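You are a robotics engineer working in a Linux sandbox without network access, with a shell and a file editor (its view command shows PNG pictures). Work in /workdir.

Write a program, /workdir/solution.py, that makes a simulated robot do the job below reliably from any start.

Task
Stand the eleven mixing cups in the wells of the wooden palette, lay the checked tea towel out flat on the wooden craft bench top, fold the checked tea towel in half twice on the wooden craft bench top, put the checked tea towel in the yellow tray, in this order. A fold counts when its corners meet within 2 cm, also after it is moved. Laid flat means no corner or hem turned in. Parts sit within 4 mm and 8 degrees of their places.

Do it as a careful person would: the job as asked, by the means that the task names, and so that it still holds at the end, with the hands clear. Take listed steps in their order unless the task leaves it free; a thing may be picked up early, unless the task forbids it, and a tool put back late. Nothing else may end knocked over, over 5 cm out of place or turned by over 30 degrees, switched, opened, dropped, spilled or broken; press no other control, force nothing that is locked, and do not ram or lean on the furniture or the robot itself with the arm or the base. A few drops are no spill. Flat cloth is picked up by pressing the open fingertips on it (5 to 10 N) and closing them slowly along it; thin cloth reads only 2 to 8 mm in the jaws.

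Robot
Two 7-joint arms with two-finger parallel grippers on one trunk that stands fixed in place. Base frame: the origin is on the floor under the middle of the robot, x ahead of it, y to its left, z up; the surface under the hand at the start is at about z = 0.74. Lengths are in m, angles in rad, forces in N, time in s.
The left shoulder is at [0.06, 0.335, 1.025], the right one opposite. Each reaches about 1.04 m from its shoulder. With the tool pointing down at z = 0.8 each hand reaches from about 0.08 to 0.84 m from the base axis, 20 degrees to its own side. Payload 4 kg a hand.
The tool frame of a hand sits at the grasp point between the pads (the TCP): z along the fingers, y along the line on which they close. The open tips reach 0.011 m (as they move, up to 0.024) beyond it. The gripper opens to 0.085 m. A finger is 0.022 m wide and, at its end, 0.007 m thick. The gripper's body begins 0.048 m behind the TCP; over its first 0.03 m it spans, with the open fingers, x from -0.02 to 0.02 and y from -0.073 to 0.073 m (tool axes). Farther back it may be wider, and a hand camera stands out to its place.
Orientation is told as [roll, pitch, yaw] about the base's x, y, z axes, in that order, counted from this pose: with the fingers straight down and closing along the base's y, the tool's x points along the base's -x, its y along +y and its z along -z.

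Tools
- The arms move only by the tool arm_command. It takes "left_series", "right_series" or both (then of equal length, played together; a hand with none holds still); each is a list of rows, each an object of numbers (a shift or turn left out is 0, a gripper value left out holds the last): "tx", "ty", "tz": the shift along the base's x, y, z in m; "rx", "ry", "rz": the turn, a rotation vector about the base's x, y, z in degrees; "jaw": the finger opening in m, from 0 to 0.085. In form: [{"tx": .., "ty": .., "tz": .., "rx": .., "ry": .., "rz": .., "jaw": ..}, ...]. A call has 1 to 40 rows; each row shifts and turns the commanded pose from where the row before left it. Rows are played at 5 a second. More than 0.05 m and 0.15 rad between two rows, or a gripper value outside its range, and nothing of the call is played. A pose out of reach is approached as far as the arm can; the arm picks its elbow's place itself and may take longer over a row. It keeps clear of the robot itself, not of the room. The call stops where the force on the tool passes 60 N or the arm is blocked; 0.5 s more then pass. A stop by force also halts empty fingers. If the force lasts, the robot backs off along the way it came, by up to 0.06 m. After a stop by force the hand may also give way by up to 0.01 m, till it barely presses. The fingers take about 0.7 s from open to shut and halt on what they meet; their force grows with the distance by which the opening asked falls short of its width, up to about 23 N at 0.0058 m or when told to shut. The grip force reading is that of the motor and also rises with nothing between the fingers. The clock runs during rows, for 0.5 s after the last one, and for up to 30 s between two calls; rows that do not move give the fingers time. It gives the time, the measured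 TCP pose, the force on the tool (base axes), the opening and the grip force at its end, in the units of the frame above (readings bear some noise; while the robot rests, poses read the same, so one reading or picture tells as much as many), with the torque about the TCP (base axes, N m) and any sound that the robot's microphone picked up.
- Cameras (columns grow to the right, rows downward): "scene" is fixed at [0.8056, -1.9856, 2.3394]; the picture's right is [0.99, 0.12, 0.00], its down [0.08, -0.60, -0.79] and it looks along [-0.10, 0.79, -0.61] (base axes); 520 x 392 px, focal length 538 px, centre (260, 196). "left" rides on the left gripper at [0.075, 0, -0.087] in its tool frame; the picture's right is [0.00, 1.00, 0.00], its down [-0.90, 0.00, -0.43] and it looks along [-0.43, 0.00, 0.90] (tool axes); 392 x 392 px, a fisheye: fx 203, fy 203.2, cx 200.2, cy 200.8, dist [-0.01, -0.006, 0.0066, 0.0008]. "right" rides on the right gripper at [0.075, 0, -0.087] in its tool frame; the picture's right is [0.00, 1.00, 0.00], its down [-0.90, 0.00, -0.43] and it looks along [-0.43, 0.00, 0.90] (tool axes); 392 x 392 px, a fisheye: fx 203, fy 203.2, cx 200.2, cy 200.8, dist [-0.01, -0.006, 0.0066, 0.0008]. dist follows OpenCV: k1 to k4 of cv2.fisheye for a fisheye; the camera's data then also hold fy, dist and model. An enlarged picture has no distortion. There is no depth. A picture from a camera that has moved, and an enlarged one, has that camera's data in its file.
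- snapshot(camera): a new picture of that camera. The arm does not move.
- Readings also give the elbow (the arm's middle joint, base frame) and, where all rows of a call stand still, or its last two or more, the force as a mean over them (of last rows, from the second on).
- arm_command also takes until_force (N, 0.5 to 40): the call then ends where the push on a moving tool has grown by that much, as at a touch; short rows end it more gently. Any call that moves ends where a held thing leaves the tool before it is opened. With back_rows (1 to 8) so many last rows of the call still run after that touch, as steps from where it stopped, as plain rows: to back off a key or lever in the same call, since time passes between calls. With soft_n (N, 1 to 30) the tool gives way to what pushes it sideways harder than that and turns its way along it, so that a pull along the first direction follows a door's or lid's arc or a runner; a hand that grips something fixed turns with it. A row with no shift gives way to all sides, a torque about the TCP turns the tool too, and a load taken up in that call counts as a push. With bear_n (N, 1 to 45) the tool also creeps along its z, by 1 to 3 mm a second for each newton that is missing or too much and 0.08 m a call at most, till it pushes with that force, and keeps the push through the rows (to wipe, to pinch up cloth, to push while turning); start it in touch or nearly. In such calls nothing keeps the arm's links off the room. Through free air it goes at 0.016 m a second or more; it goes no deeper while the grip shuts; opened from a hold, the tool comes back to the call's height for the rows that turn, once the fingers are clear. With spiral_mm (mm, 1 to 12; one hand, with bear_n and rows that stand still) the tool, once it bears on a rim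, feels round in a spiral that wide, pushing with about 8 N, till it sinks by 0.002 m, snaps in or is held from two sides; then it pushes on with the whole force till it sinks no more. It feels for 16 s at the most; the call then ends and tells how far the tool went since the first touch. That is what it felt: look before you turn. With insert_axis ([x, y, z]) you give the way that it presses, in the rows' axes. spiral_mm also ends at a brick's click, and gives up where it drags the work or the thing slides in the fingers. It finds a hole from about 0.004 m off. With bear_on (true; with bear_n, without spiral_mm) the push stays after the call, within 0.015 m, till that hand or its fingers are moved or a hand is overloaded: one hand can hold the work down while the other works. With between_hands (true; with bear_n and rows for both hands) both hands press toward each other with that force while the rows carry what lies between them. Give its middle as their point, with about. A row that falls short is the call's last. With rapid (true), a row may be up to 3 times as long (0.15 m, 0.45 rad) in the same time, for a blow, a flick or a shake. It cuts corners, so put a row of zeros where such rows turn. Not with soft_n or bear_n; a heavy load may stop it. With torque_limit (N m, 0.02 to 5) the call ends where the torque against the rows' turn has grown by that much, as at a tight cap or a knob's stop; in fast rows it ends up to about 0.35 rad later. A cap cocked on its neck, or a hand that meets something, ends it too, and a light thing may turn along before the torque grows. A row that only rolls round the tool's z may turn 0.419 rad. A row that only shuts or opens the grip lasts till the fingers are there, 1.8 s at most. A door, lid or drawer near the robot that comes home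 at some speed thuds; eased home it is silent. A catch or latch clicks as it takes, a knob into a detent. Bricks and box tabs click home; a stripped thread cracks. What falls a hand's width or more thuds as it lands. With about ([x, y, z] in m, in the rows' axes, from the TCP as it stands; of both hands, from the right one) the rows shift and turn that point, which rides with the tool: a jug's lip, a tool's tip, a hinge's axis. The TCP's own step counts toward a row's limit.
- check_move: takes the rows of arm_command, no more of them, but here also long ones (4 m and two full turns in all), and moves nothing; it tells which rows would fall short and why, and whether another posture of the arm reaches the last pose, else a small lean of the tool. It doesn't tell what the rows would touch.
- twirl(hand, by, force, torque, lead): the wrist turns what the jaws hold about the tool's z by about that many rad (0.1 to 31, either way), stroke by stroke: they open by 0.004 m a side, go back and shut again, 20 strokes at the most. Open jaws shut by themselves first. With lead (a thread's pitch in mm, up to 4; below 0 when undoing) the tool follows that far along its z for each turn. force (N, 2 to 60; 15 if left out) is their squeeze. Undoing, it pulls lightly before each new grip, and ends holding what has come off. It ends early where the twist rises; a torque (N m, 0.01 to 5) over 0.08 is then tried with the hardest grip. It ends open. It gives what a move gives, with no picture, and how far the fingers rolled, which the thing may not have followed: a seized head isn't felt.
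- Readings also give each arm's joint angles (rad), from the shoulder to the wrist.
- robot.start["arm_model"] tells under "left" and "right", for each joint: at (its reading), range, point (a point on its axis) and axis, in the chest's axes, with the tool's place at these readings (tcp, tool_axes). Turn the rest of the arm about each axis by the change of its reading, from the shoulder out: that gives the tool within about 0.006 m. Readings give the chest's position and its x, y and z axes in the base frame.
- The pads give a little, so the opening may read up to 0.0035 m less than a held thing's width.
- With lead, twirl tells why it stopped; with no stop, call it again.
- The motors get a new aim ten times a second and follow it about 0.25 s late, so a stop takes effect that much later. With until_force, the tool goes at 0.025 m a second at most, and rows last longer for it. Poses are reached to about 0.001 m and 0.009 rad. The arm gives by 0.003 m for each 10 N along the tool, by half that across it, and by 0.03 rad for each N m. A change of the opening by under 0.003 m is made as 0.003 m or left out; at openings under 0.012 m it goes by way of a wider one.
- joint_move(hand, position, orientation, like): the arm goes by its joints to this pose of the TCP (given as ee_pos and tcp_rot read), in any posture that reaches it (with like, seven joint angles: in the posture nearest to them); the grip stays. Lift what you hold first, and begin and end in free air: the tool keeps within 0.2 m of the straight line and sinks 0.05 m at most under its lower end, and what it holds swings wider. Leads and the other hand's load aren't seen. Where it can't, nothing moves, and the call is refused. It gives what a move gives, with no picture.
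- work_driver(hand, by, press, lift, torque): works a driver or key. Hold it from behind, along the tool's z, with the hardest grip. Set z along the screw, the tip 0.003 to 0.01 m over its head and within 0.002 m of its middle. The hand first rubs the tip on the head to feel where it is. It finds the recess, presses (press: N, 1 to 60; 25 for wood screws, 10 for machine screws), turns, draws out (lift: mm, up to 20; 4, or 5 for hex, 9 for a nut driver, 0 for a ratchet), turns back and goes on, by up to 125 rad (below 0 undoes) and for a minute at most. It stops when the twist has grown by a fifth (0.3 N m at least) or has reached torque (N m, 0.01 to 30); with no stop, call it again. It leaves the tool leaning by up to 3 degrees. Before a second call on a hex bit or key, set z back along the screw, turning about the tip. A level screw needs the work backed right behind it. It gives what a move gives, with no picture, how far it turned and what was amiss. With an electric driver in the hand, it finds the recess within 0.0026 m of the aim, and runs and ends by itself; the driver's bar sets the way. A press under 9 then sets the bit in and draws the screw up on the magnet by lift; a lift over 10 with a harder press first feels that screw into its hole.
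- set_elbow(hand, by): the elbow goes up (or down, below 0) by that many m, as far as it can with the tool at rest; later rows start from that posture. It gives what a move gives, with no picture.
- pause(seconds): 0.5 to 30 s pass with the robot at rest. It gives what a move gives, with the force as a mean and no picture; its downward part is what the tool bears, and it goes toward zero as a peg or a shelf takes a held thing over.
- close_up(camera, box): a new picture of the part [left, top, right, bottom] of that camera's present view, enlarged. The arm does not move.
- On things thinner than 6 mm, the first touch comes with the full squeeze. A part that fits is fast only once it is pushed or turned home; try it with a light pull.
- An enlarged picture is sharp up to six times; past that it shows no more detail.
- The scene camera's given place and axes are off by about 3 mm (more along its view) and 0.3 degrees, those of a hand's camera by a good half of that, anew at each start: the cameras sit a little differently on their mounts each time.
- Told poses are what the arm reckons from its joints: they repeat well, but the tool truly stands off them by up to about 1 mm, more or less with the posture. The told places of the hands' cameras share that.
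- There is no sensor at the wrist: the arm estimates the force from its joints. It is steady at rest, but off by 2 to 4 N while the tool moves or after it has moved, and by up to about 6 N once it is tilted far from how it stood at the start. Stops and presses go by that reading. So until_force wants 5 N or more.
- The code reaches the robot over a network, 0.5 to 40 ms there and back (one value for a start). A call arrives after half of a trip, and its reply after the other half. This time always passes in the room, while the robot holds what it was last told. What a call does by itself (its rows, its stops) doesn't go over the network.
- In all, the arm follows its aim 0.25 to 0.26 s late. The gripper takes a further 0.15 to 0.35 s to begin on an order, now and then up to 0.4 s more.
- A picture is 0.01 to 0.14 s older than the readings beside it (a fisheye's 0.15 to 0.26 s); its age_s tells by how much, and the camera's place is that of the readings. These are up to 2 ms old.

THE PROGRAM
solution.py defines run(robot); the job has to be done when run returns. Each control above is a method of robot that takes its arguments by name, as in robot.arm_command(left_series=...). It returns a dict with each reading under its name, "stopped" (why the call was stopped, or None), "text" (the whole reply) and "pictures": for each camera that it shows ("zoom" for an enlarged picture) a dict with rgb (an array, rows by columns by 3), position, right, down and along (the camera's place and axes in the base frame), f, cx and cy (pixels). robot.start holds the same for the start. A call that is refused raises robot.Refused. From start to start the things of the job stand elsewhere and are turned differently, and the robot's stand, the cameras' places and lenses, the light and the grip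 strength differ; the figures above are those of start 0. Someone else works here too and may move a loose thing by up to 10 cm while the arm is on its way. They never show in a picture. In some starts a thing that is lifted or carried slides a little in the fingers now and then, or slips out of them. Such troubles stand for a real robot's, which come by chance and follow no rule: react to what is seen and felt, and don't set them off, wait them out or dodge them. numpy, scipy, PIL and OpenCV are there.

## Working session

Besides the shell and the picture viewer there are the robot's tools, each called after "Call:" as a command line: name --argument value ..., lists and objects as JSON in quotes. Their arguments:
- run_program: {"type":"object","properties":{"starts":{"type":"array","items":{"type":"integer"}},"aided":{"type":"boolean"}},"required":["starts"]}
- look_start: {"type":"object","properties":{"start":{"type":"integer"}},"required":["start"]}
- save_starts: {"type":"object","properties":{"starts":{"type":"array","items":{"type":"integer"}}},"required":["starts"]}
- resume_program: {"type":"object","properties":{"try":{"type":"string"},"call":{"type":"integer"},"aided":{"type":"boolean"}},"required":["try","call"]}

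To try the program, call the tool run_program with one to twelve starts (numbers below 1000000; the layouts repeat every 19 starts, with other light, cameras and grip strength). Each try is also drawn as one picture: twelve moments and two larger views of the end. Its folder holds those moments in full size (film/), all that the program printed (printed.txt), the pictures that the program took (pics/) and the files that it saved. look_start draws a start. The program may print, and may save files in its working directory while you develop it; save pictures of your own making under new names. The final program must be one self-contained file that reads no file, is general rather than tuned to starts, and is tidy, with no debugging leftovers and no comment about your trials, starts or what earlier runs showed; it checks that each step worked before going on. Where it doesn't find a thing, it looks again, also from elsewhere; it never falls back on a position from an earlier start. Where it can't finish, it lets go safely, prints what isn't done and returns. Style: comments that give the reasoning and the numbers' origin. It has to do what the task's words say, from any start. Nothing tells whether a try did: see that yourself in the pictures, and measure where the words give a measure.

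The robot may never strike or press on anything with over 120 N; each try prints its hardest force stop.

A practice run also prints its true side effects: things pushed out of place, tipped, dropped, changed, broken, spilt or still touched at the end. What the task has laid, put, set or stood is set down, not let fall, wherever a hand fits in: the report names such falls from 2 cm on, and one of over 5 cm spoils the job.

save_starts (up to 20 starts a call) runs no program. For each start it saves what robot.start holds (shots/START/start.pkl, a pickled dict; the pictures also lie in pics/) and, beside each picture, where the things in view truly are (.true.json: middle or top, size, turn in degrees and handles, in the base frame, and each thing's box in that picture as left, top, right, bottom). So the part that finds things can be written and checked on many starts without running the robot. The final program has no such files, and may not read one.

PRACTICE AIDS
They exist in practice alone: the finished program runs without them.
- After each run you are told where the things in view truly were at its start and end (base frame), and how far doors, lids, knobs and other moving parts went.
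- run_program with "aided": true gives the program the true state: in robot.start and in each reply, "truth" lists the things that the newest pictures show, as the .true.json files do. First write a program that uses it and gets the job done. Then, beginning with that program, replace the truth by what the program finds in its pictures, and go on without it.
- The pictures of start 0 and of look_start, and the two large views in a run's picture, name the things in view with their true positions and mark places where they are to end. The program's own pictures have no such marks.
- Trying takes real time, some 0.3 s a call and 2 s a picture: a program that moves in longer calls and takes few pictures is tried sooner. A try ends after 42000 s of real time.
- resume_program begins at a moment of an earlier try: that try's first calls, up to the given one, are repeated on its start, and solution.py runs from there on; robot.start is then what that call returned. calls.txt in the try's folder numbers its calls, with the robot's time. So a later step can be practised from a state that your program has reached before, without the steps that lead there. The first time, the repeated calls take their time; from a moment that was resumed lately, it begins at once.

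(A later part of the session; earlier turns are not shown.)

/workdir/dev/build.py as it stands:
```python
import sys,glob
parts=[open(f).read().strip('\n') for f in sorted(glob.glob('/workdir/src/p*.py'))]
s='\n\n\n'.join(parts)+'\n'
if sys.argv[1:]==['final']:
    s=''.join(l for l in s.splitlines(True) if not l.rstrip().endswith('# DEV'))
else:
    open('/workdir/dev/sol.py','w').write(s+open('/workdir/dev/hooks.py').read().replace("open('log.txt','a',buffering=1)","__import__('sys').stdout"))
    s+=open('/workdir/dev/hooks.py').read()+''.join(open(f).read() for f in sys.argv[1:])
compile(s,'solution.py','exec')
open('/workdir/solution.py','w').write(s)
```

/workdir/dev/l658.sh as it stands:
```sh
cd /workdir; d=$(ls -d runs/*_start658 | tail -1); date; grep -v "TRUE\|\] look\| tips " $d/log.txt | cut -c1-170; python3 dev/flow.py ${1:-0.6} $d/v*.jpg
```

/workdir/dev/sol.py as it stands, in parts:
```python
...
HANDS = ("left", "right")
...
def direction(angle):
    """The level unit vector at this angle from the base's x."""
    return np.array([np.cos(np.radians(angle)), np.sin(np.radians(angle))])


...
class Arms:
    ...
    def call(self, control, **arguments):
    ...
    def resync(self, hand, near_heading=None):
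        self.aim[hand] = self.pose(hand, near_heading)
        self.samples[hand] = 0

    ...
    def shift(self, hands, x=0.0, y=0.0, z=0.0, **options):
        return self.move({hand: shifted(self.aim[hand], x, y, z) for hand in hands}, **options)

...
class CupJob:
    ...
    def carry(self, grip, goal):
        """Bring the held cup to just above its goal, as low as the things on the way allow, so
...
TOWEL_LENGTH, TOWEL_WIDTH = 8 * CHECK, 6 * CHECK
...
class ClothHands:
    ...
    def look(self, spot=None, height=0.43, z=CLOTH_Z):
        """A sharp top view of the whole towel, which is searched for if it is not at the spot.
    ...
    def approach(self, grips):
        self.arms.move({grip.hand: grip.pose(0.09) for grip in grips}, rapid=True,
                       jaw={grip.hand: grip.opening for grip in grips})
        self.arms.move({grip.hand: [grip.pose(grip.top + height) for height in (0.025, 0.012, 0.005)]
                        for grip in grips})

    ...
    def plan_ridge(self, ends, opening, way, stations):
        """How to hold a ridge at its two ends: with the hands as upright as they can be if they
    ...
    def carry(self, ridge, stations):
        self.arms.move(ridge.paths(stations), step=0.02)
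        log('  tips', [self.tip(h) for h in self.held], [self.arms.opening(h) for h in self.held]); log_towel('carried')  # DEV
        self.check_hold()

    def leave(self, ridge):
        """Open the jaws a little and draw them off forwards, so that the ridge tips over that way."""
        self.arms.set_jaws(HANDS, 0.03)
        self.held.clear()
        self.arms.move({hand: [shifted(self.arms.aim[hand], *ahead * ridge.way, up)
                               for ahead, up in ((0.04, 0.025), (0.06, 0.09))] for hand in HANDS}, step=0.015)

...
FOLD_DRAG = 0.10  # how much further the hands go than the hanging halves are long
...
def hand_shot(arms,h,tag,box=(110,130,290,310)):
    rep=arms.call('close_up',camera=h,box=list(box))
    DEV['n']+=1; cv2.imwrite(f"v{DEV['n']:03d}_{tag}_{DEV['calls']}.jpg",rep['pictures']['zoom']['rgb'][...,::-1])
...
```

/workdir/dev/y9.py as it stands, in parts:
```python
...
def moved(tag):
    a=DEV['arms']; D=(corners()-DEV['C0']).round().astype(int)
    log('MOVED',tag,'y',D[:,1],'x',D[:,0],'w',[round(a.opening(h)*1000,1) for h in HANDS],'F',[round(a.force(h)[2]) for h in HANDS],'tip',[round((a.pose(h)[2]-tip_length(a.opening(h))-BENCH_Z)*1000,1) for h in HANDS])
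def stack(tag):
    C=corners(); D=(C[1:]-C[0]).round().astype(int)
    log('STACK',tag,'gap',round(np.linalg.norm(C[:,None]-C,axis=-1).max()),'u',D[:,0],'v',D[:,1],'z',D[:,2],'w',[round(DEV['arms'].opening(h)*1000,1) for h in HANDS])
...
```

View /workdir/view/m.jpg

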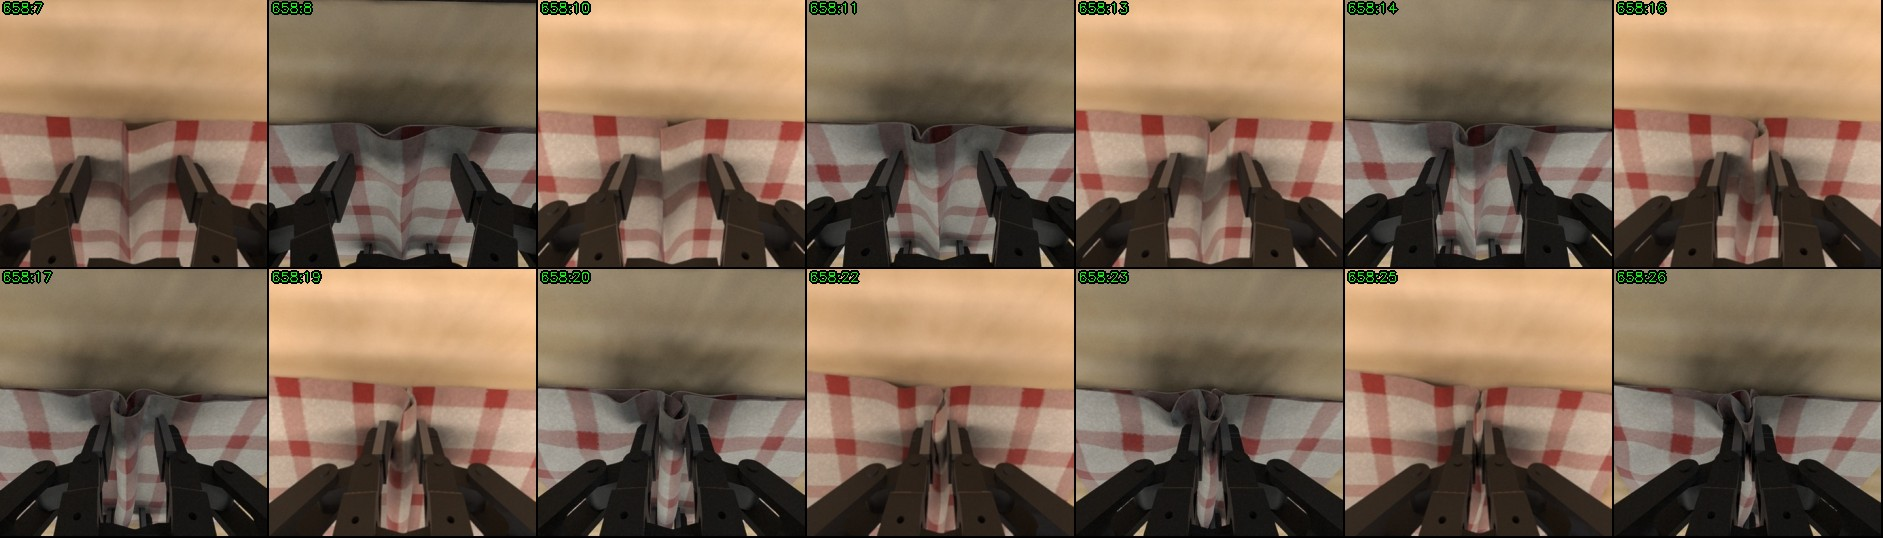

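```bash
cd /workdir && cat > dev/e6.py <<'E'
def raise_and_grip(hands,grips,stop,up):
    arms=hands.arms; w0=grips[0].opening
    hands.approach(grips)
    W=np.linspace(w0,stop,round((w0-stop)/0.005)+1)[1:]
    arms.call('arm_command',**{h+'_series':[dict(jaw=w0)]*6+[dict(tz=-0.0001,jaw=float(w)) for w in W] for h in HANDS},bear_n=9); moved('arch')
    for h in HANDS: arms.resync(h)
    arms.shift(HANDS,z=up); moved('up')
    for h in HANDS: hand_shot(arms,h,'p',(80,110,320,290))
    arms.call('arm_command',**{h+'_series':[dict(tz=0.0001,jaw=float(w)) for w in np.linspace(stop,0,5)[1:]]+[dict(jaw=0)]*3 for h in HANDS}); moved('shut')
    for g in grips: hands.held[g.hand]=g
    for h in HANDS: hand_shot(arms,h,'p',(80,110,320,290))
def experiment(job):
    hands=job.hands; arms=hands.arms; w=P['w']; way=direction(90); tilt=P['tilt']
    ends=np.array([[0.3832,-0.041],[0.5153,-0.0398]])+P.get('off',0); end=np.array([0.45,-0.009]); half=TOWEL_WIDTH/2
    line, hanging = np.mean(ends, axis=0), half - 0.025
    start = end - (hanging + FOLD_DRAG) * way
    lifting = [(line + (0.15 + 0.85 * share) * (start - line), hanging + 0.035, share * 25, share) for share in np.linspace(0, 1, 3)]
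    laying = [(start + 0.02 * way, hanging + 0.006,25), (start + 0.08 * way, hanging - 0.025,25),(end - 0.05 * way, 0.03,25), (end - 0.03 * way, 0.018,25), (end, 0.018,25),(end+0.02*way,0.008,tilt),(end+0.05*way,0.008,tilt)]
    ridge=hands.plan_ridge(ends,w,way,lifting+laying)
    raise_and_grip(hands,ridge.grips,P['stop'],P['up'])
    hands.carry(ridge,lifting); stack('hang')
    if P.get('short'): return
    hand_shot(arms,'right','hang',(70,60,330,320))
    for a,b in ((0,2),(2,3),(3,5),(5,7)):
        hands.carry(ridge,laying[a:b]); stack(f'lay{b}'); hand_shot(arms,'right','lay',(70,60,330,320))
    hands.leave(ridge); stack('left'); hands.look(end-0.02*way,0.3)
E
echo "P=dict(w=0.072,stop=0.022,up=0.009,tilt=45)" > /tmp/P.py; python3 dev/build.py dev/y9.py dev/e6.py /tmp/P.py
```

```text
(no output)
```

Call:
resume_program --try "036_start658" --call 400 --aided true

```text
start 658: the program ran to its end; ended at 568 s after 32 calls; force stops 0; side effects: towel tray was pushed out of place; picture: runs/038_start658/film.png
truly, at the start (base frame, m): mixing cup middle [0.349, -0.29, 0.764], turned -65.0 degrees; mixing cup middle [0.35, -0.347, 0.764], turned -13.0 degrees; mixing cup middle [0.32, -0.41, 0.758], turned -118.0 degrees; mixing cup middle [0.363, -0.491, 0.764], turned -48.0 degrees; mixing cup middle [0.424, -0.314, 0.764], turned -90.0 degrees; mixing cup middle [0.424, -0.38, 0.764], turned -90.0 degrees; mixing cup middle [0.424, -0.446, 0.764], turned -90.0 degrees; mixing cup middle [0.523, -0.212, 0.756], turned 7.0 degrees; mixing cup middle [0.48, -0.347, 0.764], turned -90.0 degrees; mixing cup middle [0.48, -0.413, 0.764], turned -90.0 degrees; mixing cup middle [0.48, -0.479, 0.764], turned -90.0 degrees;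 checked tea towel middle [0.582, -0.093, 0.757], its own corners [[0.558, -0.131, 0.741], [0.527, 0.016, 0.747], [0.579, 0.001, 0.753], [0.689, -0.182, 0.741]], 28% lying open; wooden craft bench top top [0.695, -0.055, 0.74], turned -90.0 degrees; towel tray top [0.529, 0.285, 0.744], turned -61.0 degrees; cup board middle [0.51, -0.38, 0.748], turned -90.0 degrees; wooden palette middle [0.6, -0.38, 0.758], turned -90.0 degrees
truly, at the end (base frame, m): mixing cup middle [0.553, -0.458, 0.769], turned -68.0 degrees; mixing cup middle [0.6, -0.328, 0.769], turned 16.0 degrees; mixing cup middle [0.553, -0.354, 0.769], turned 149.0 degrees; mixing cup middle [0.601, -0.381, 0.769], turned -48.0 degrees; mixing cup middle [0.648, -0.354, 0.769], turned -90.0 degrees; mixing cup middle [0.601, -0.432, 0.769], turned -90.0 degrees; mixing cup middle [0.648, -0.303, 0.769], turned -90.0 degrees; mixing cup middle [0.552, -0.407, 0.769], turned -108.0 degrees; mixing cup middle [0.648, -0.458, 0.769], turned -90.0 degrees; mixing cup middle [0.552, -0.303, 0.769], turned -98.0 degrees; mixing cup middle [0.649, -0.406, 0.769], turned -90.0 degrees; checked tea towel middle [0.453, -0.012, 0.745], its own corners [[0.359, -0.082, 0.741], [0.359, -0.081, 0.75], [0.352, -0.07, 0.743], [0.383, -0.111, 0.743]], 29% lying open; wooden craft bench top top [0.695, -0.055, 0.74], turned -90.0 degrees; towel tray top [0.527, 0.378, 0.744], turned -90.0 degrees; yellow tray middle [0.527, 0.378, 0.752], turned -90.0 degrees; cup board middle [0.51, -0.38, 0.748], turned -90.0 degrees
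```

```bash
sh /workdir/dev/l658.sh 0.68
```

```text
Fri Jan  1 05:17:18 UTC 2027
[3 0s 3r]   ridge [('left', array([ 0.5153, -0.0398]), 1, 0), ('right', array([ 0.3832, -0.041 ]), 181, -10)]
[6 528s 101r] MOVED arch y [ 28  26 -24 -25] x [1 1 5 4] w [19.6, 20.0] F [9, 11] tip [2.2, 2.8]
[7 529s 114r] MOVED up y [ 23  22 -21 -21] x [4 5 4 4] w [19.2, 19.2] F [-1, 0] tip [4.0, 6.6]
[10 546s 320r] MOVED shut y [ 28  26 -20 -29] x [ 4  5 12  6] w [3.6, 3.2] F [-1, -1] tip [4.3, 8.1]
[13 550s 373r] STACK hang gap 50 u [ 1 26  1] v [10 16 15] z [ -5 -40  -5] w [3.6, 3.2]
[15 552s 399r] STACK lay2 gap 60 u [ 0 25 -2] v [  5 -21  33] z [-3 -1 -3] w [3.6, 3.2]
[17 554s 426r] STACK lay3 gap 54 u [ 0 24 -5] v [  1 -27  19] z [-8 -6 -7] w [3.6, 3.2]
[19 555s 447r] STACK lay5 gap 54 u [ 1 25 -5] v [  0 -28  17] z [-8 -6 -7] w [3.6, 3.2]
[21 557s 476r]   ELBOW y 0.4549
[21 557s 476r] STACK lay7 gap 51 u [ 0 24 -7] v [ -1 -30  11] z [-9 -7 -7] w [3.6, 3.2]
[24 560s 504r]   ELBOW y 0.478
[24 560s 504r] STACK left gap 51 u [ 0 24 -7] v [ -1 -30  11] z [-9 -7 -7] w [29.6, 30.4]
[24 560s 504r]   elbow left [ 0.0027  0.143  -0.0403]
(538, 1883, 3)
```

View /workdir/view/m.jpg

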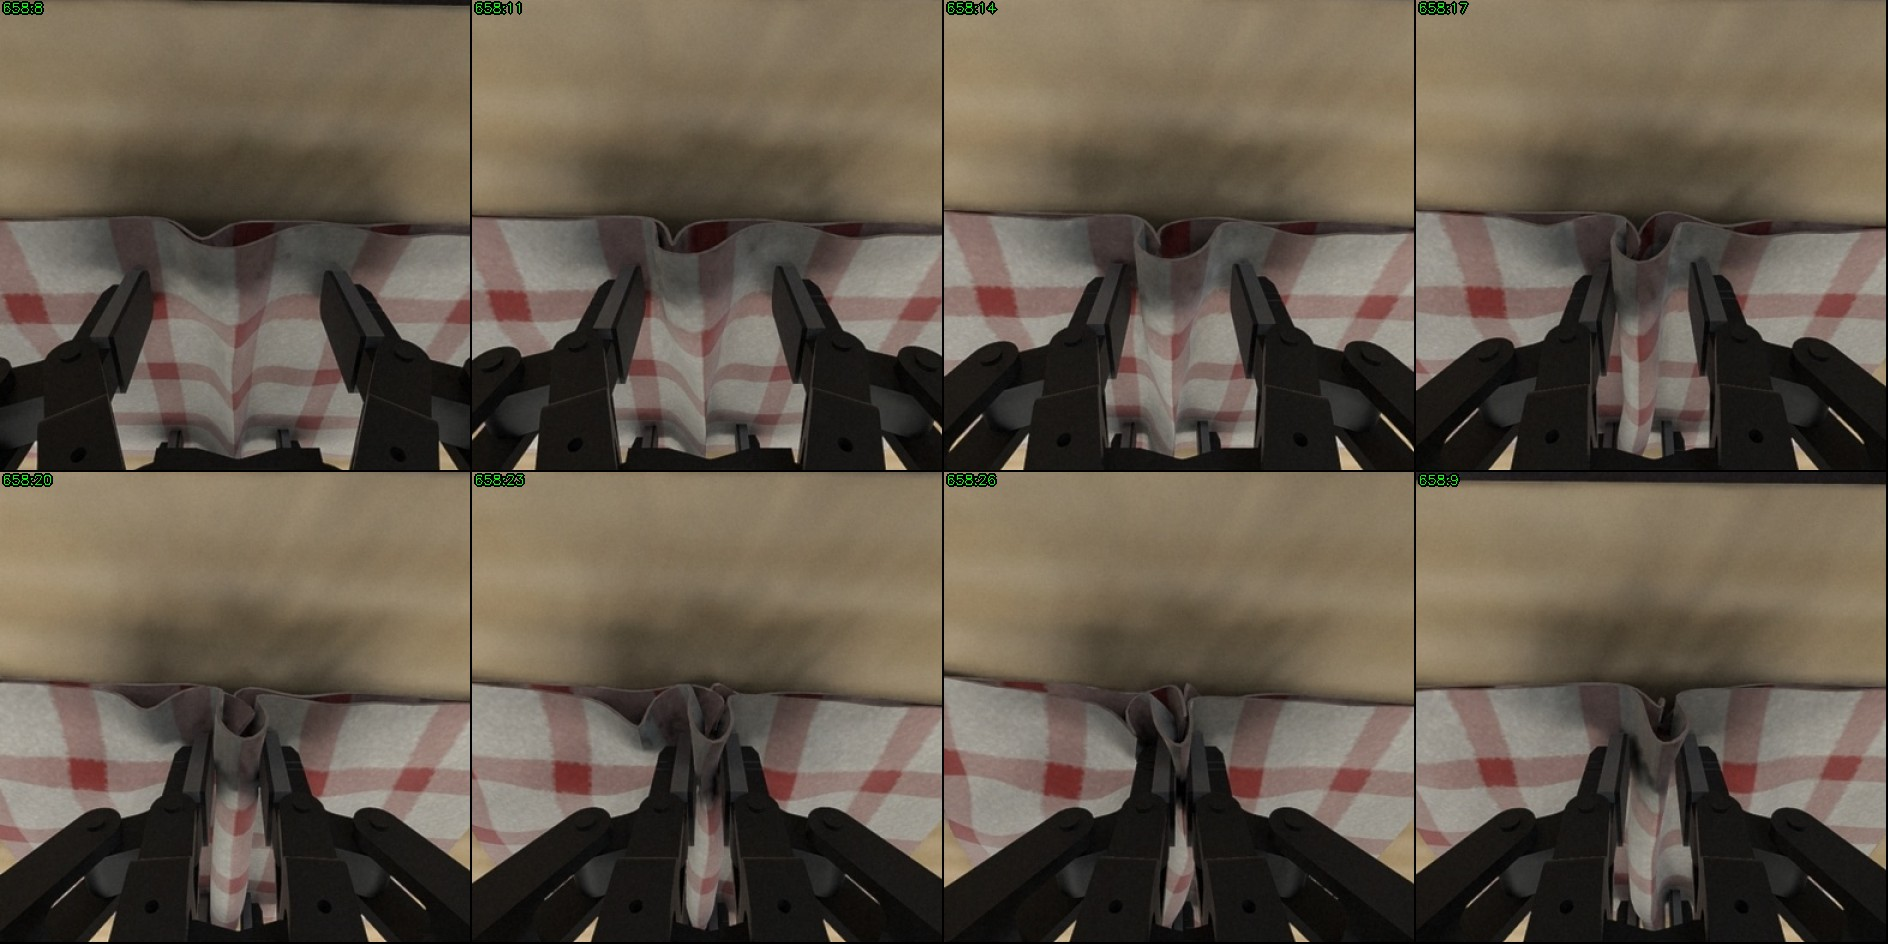

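```bash
cd /workdir
python3 dev/flow.py 1.2 runs/037_start658/v*_{8,11,14,17,20,23,26}.jpg runs/038_start658/v*_9.jpg
```

```text
(944, 1888, 3)
```

View /workdir/view/m.jpg

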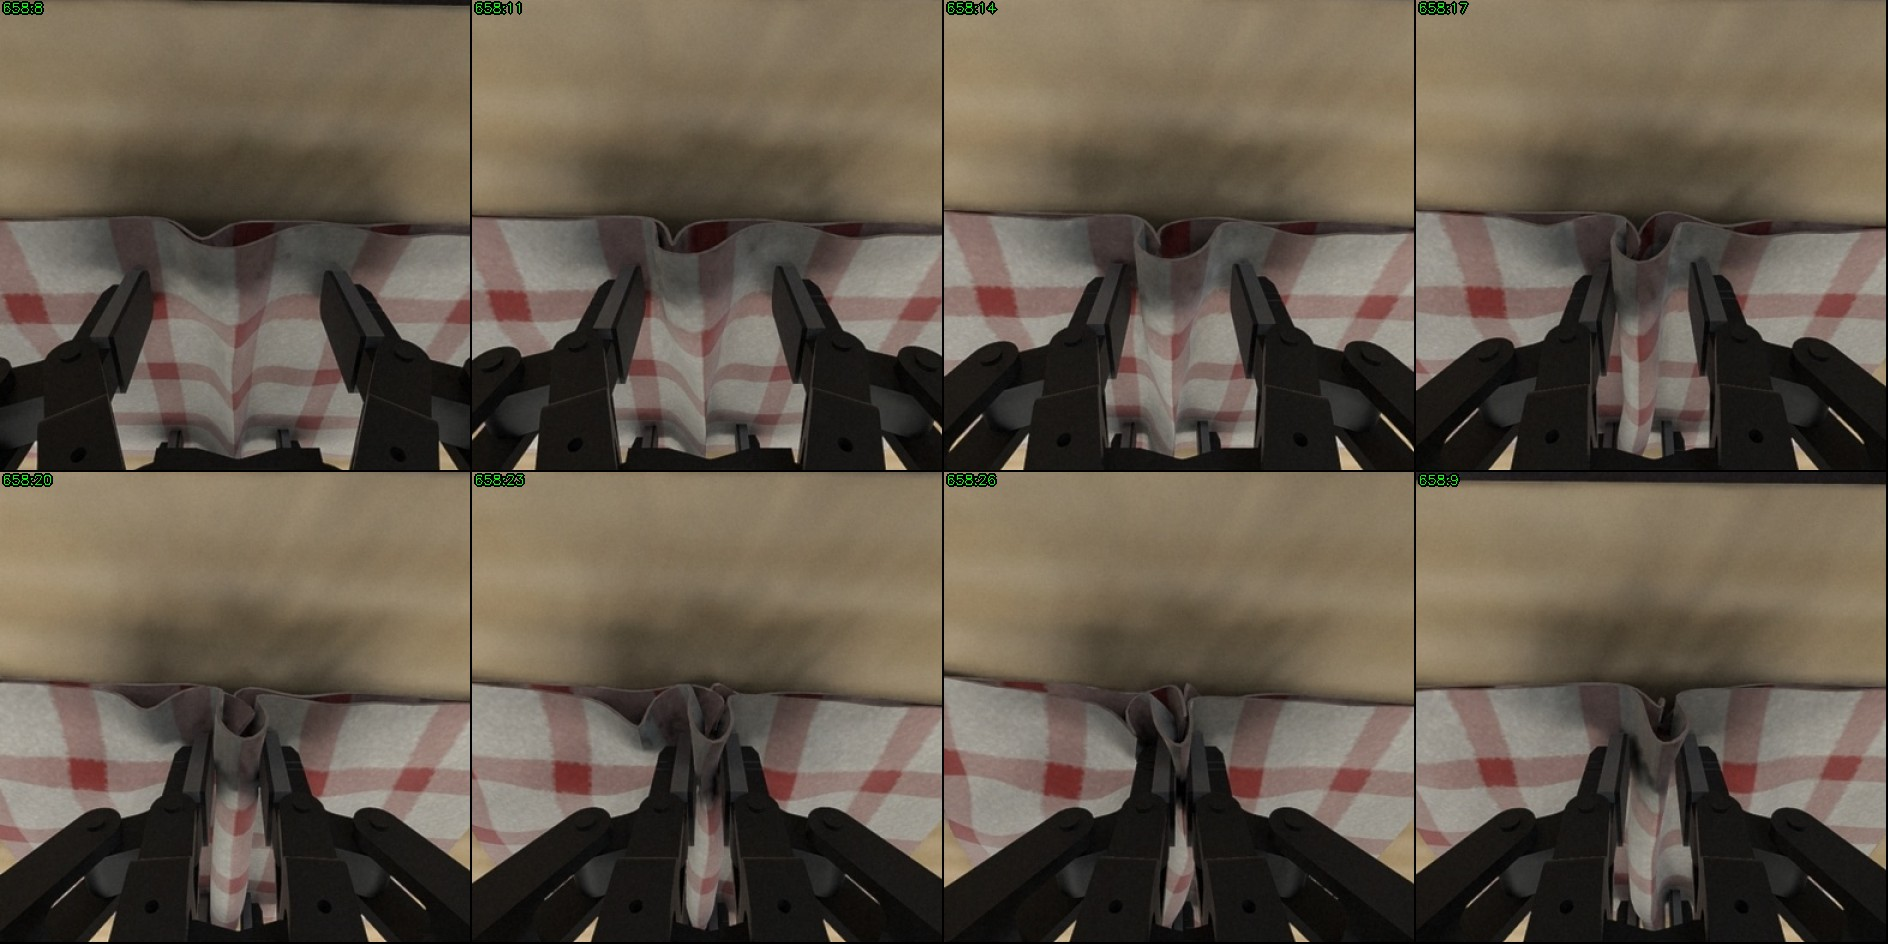

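```bash
cd /workdir && wc -l src/*.py && ls dev runs | tail -120
```

```text
    76 src/p0_head.py
   243 src/p1_arms.py
   158 src/p2_views.py
   139 src/p3_bench.py
   188 src/p4_cups_seen.py
   262 src/p5_cups_job.py
   270 src/p6_towel_seen.py
   400 src/p7_towel_hands.py
   289 src/p8_towel_job.py
   135 src/p9_run.py
  2160 total
008_start18
008_start20
008_start25
008_start26
008_start32
008_start35
008_start40
008_start43
008_start6
008_start8
009_start0
009_start1
009_start10
009_start11
009_start2
009_start3
009_start4
009_start5
009_start6
009_start7
009_start8
009_start9
010_start0
010_start1
010_start10
010_start11
010_start12
010_start2
010_start3
010_start4
010_start5
010_start7
010_start8
010_start9
011_start6
012_start101
012_start123
012_start144
012_start165
012_start185
012_start205
012_start21
012_start225
012_start245
012_start39
012_start61
012_start81
013_start81
014_start81
015_start81
016_start311
016_start331
016_start346
016_start372
016_start392
016_start412
016_start432
016_start452
016_start472
016_start492
016_start512
016_start513
017_start0
017_start19
017_start38
017_start57
018_start452
019_start81
020_start81
021_start81
022_start81
023_start81
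024_start81
025_start81
026_start570
026_start572
026_start573
026_start574
026_start576
026_start578
026_start580
026_start581
026_start583
026_start585
026_start587
026_start588
027_start588
027_start609
027_start610
027_start612
027_start613
027_start614
027_start616
027_start617
027_start619
027_start624
027_start626
027_start633
028_start610
029_start610
030_start610
031_start610
032_start610
033_start610
034_start610
035_start610
036_start646
036_start648
036_start649
036_start653
036_start654
036_start656
036_start657
036_start658
036_start659
036_start661
036_start662
036_start663
037_start658
038_start658
```

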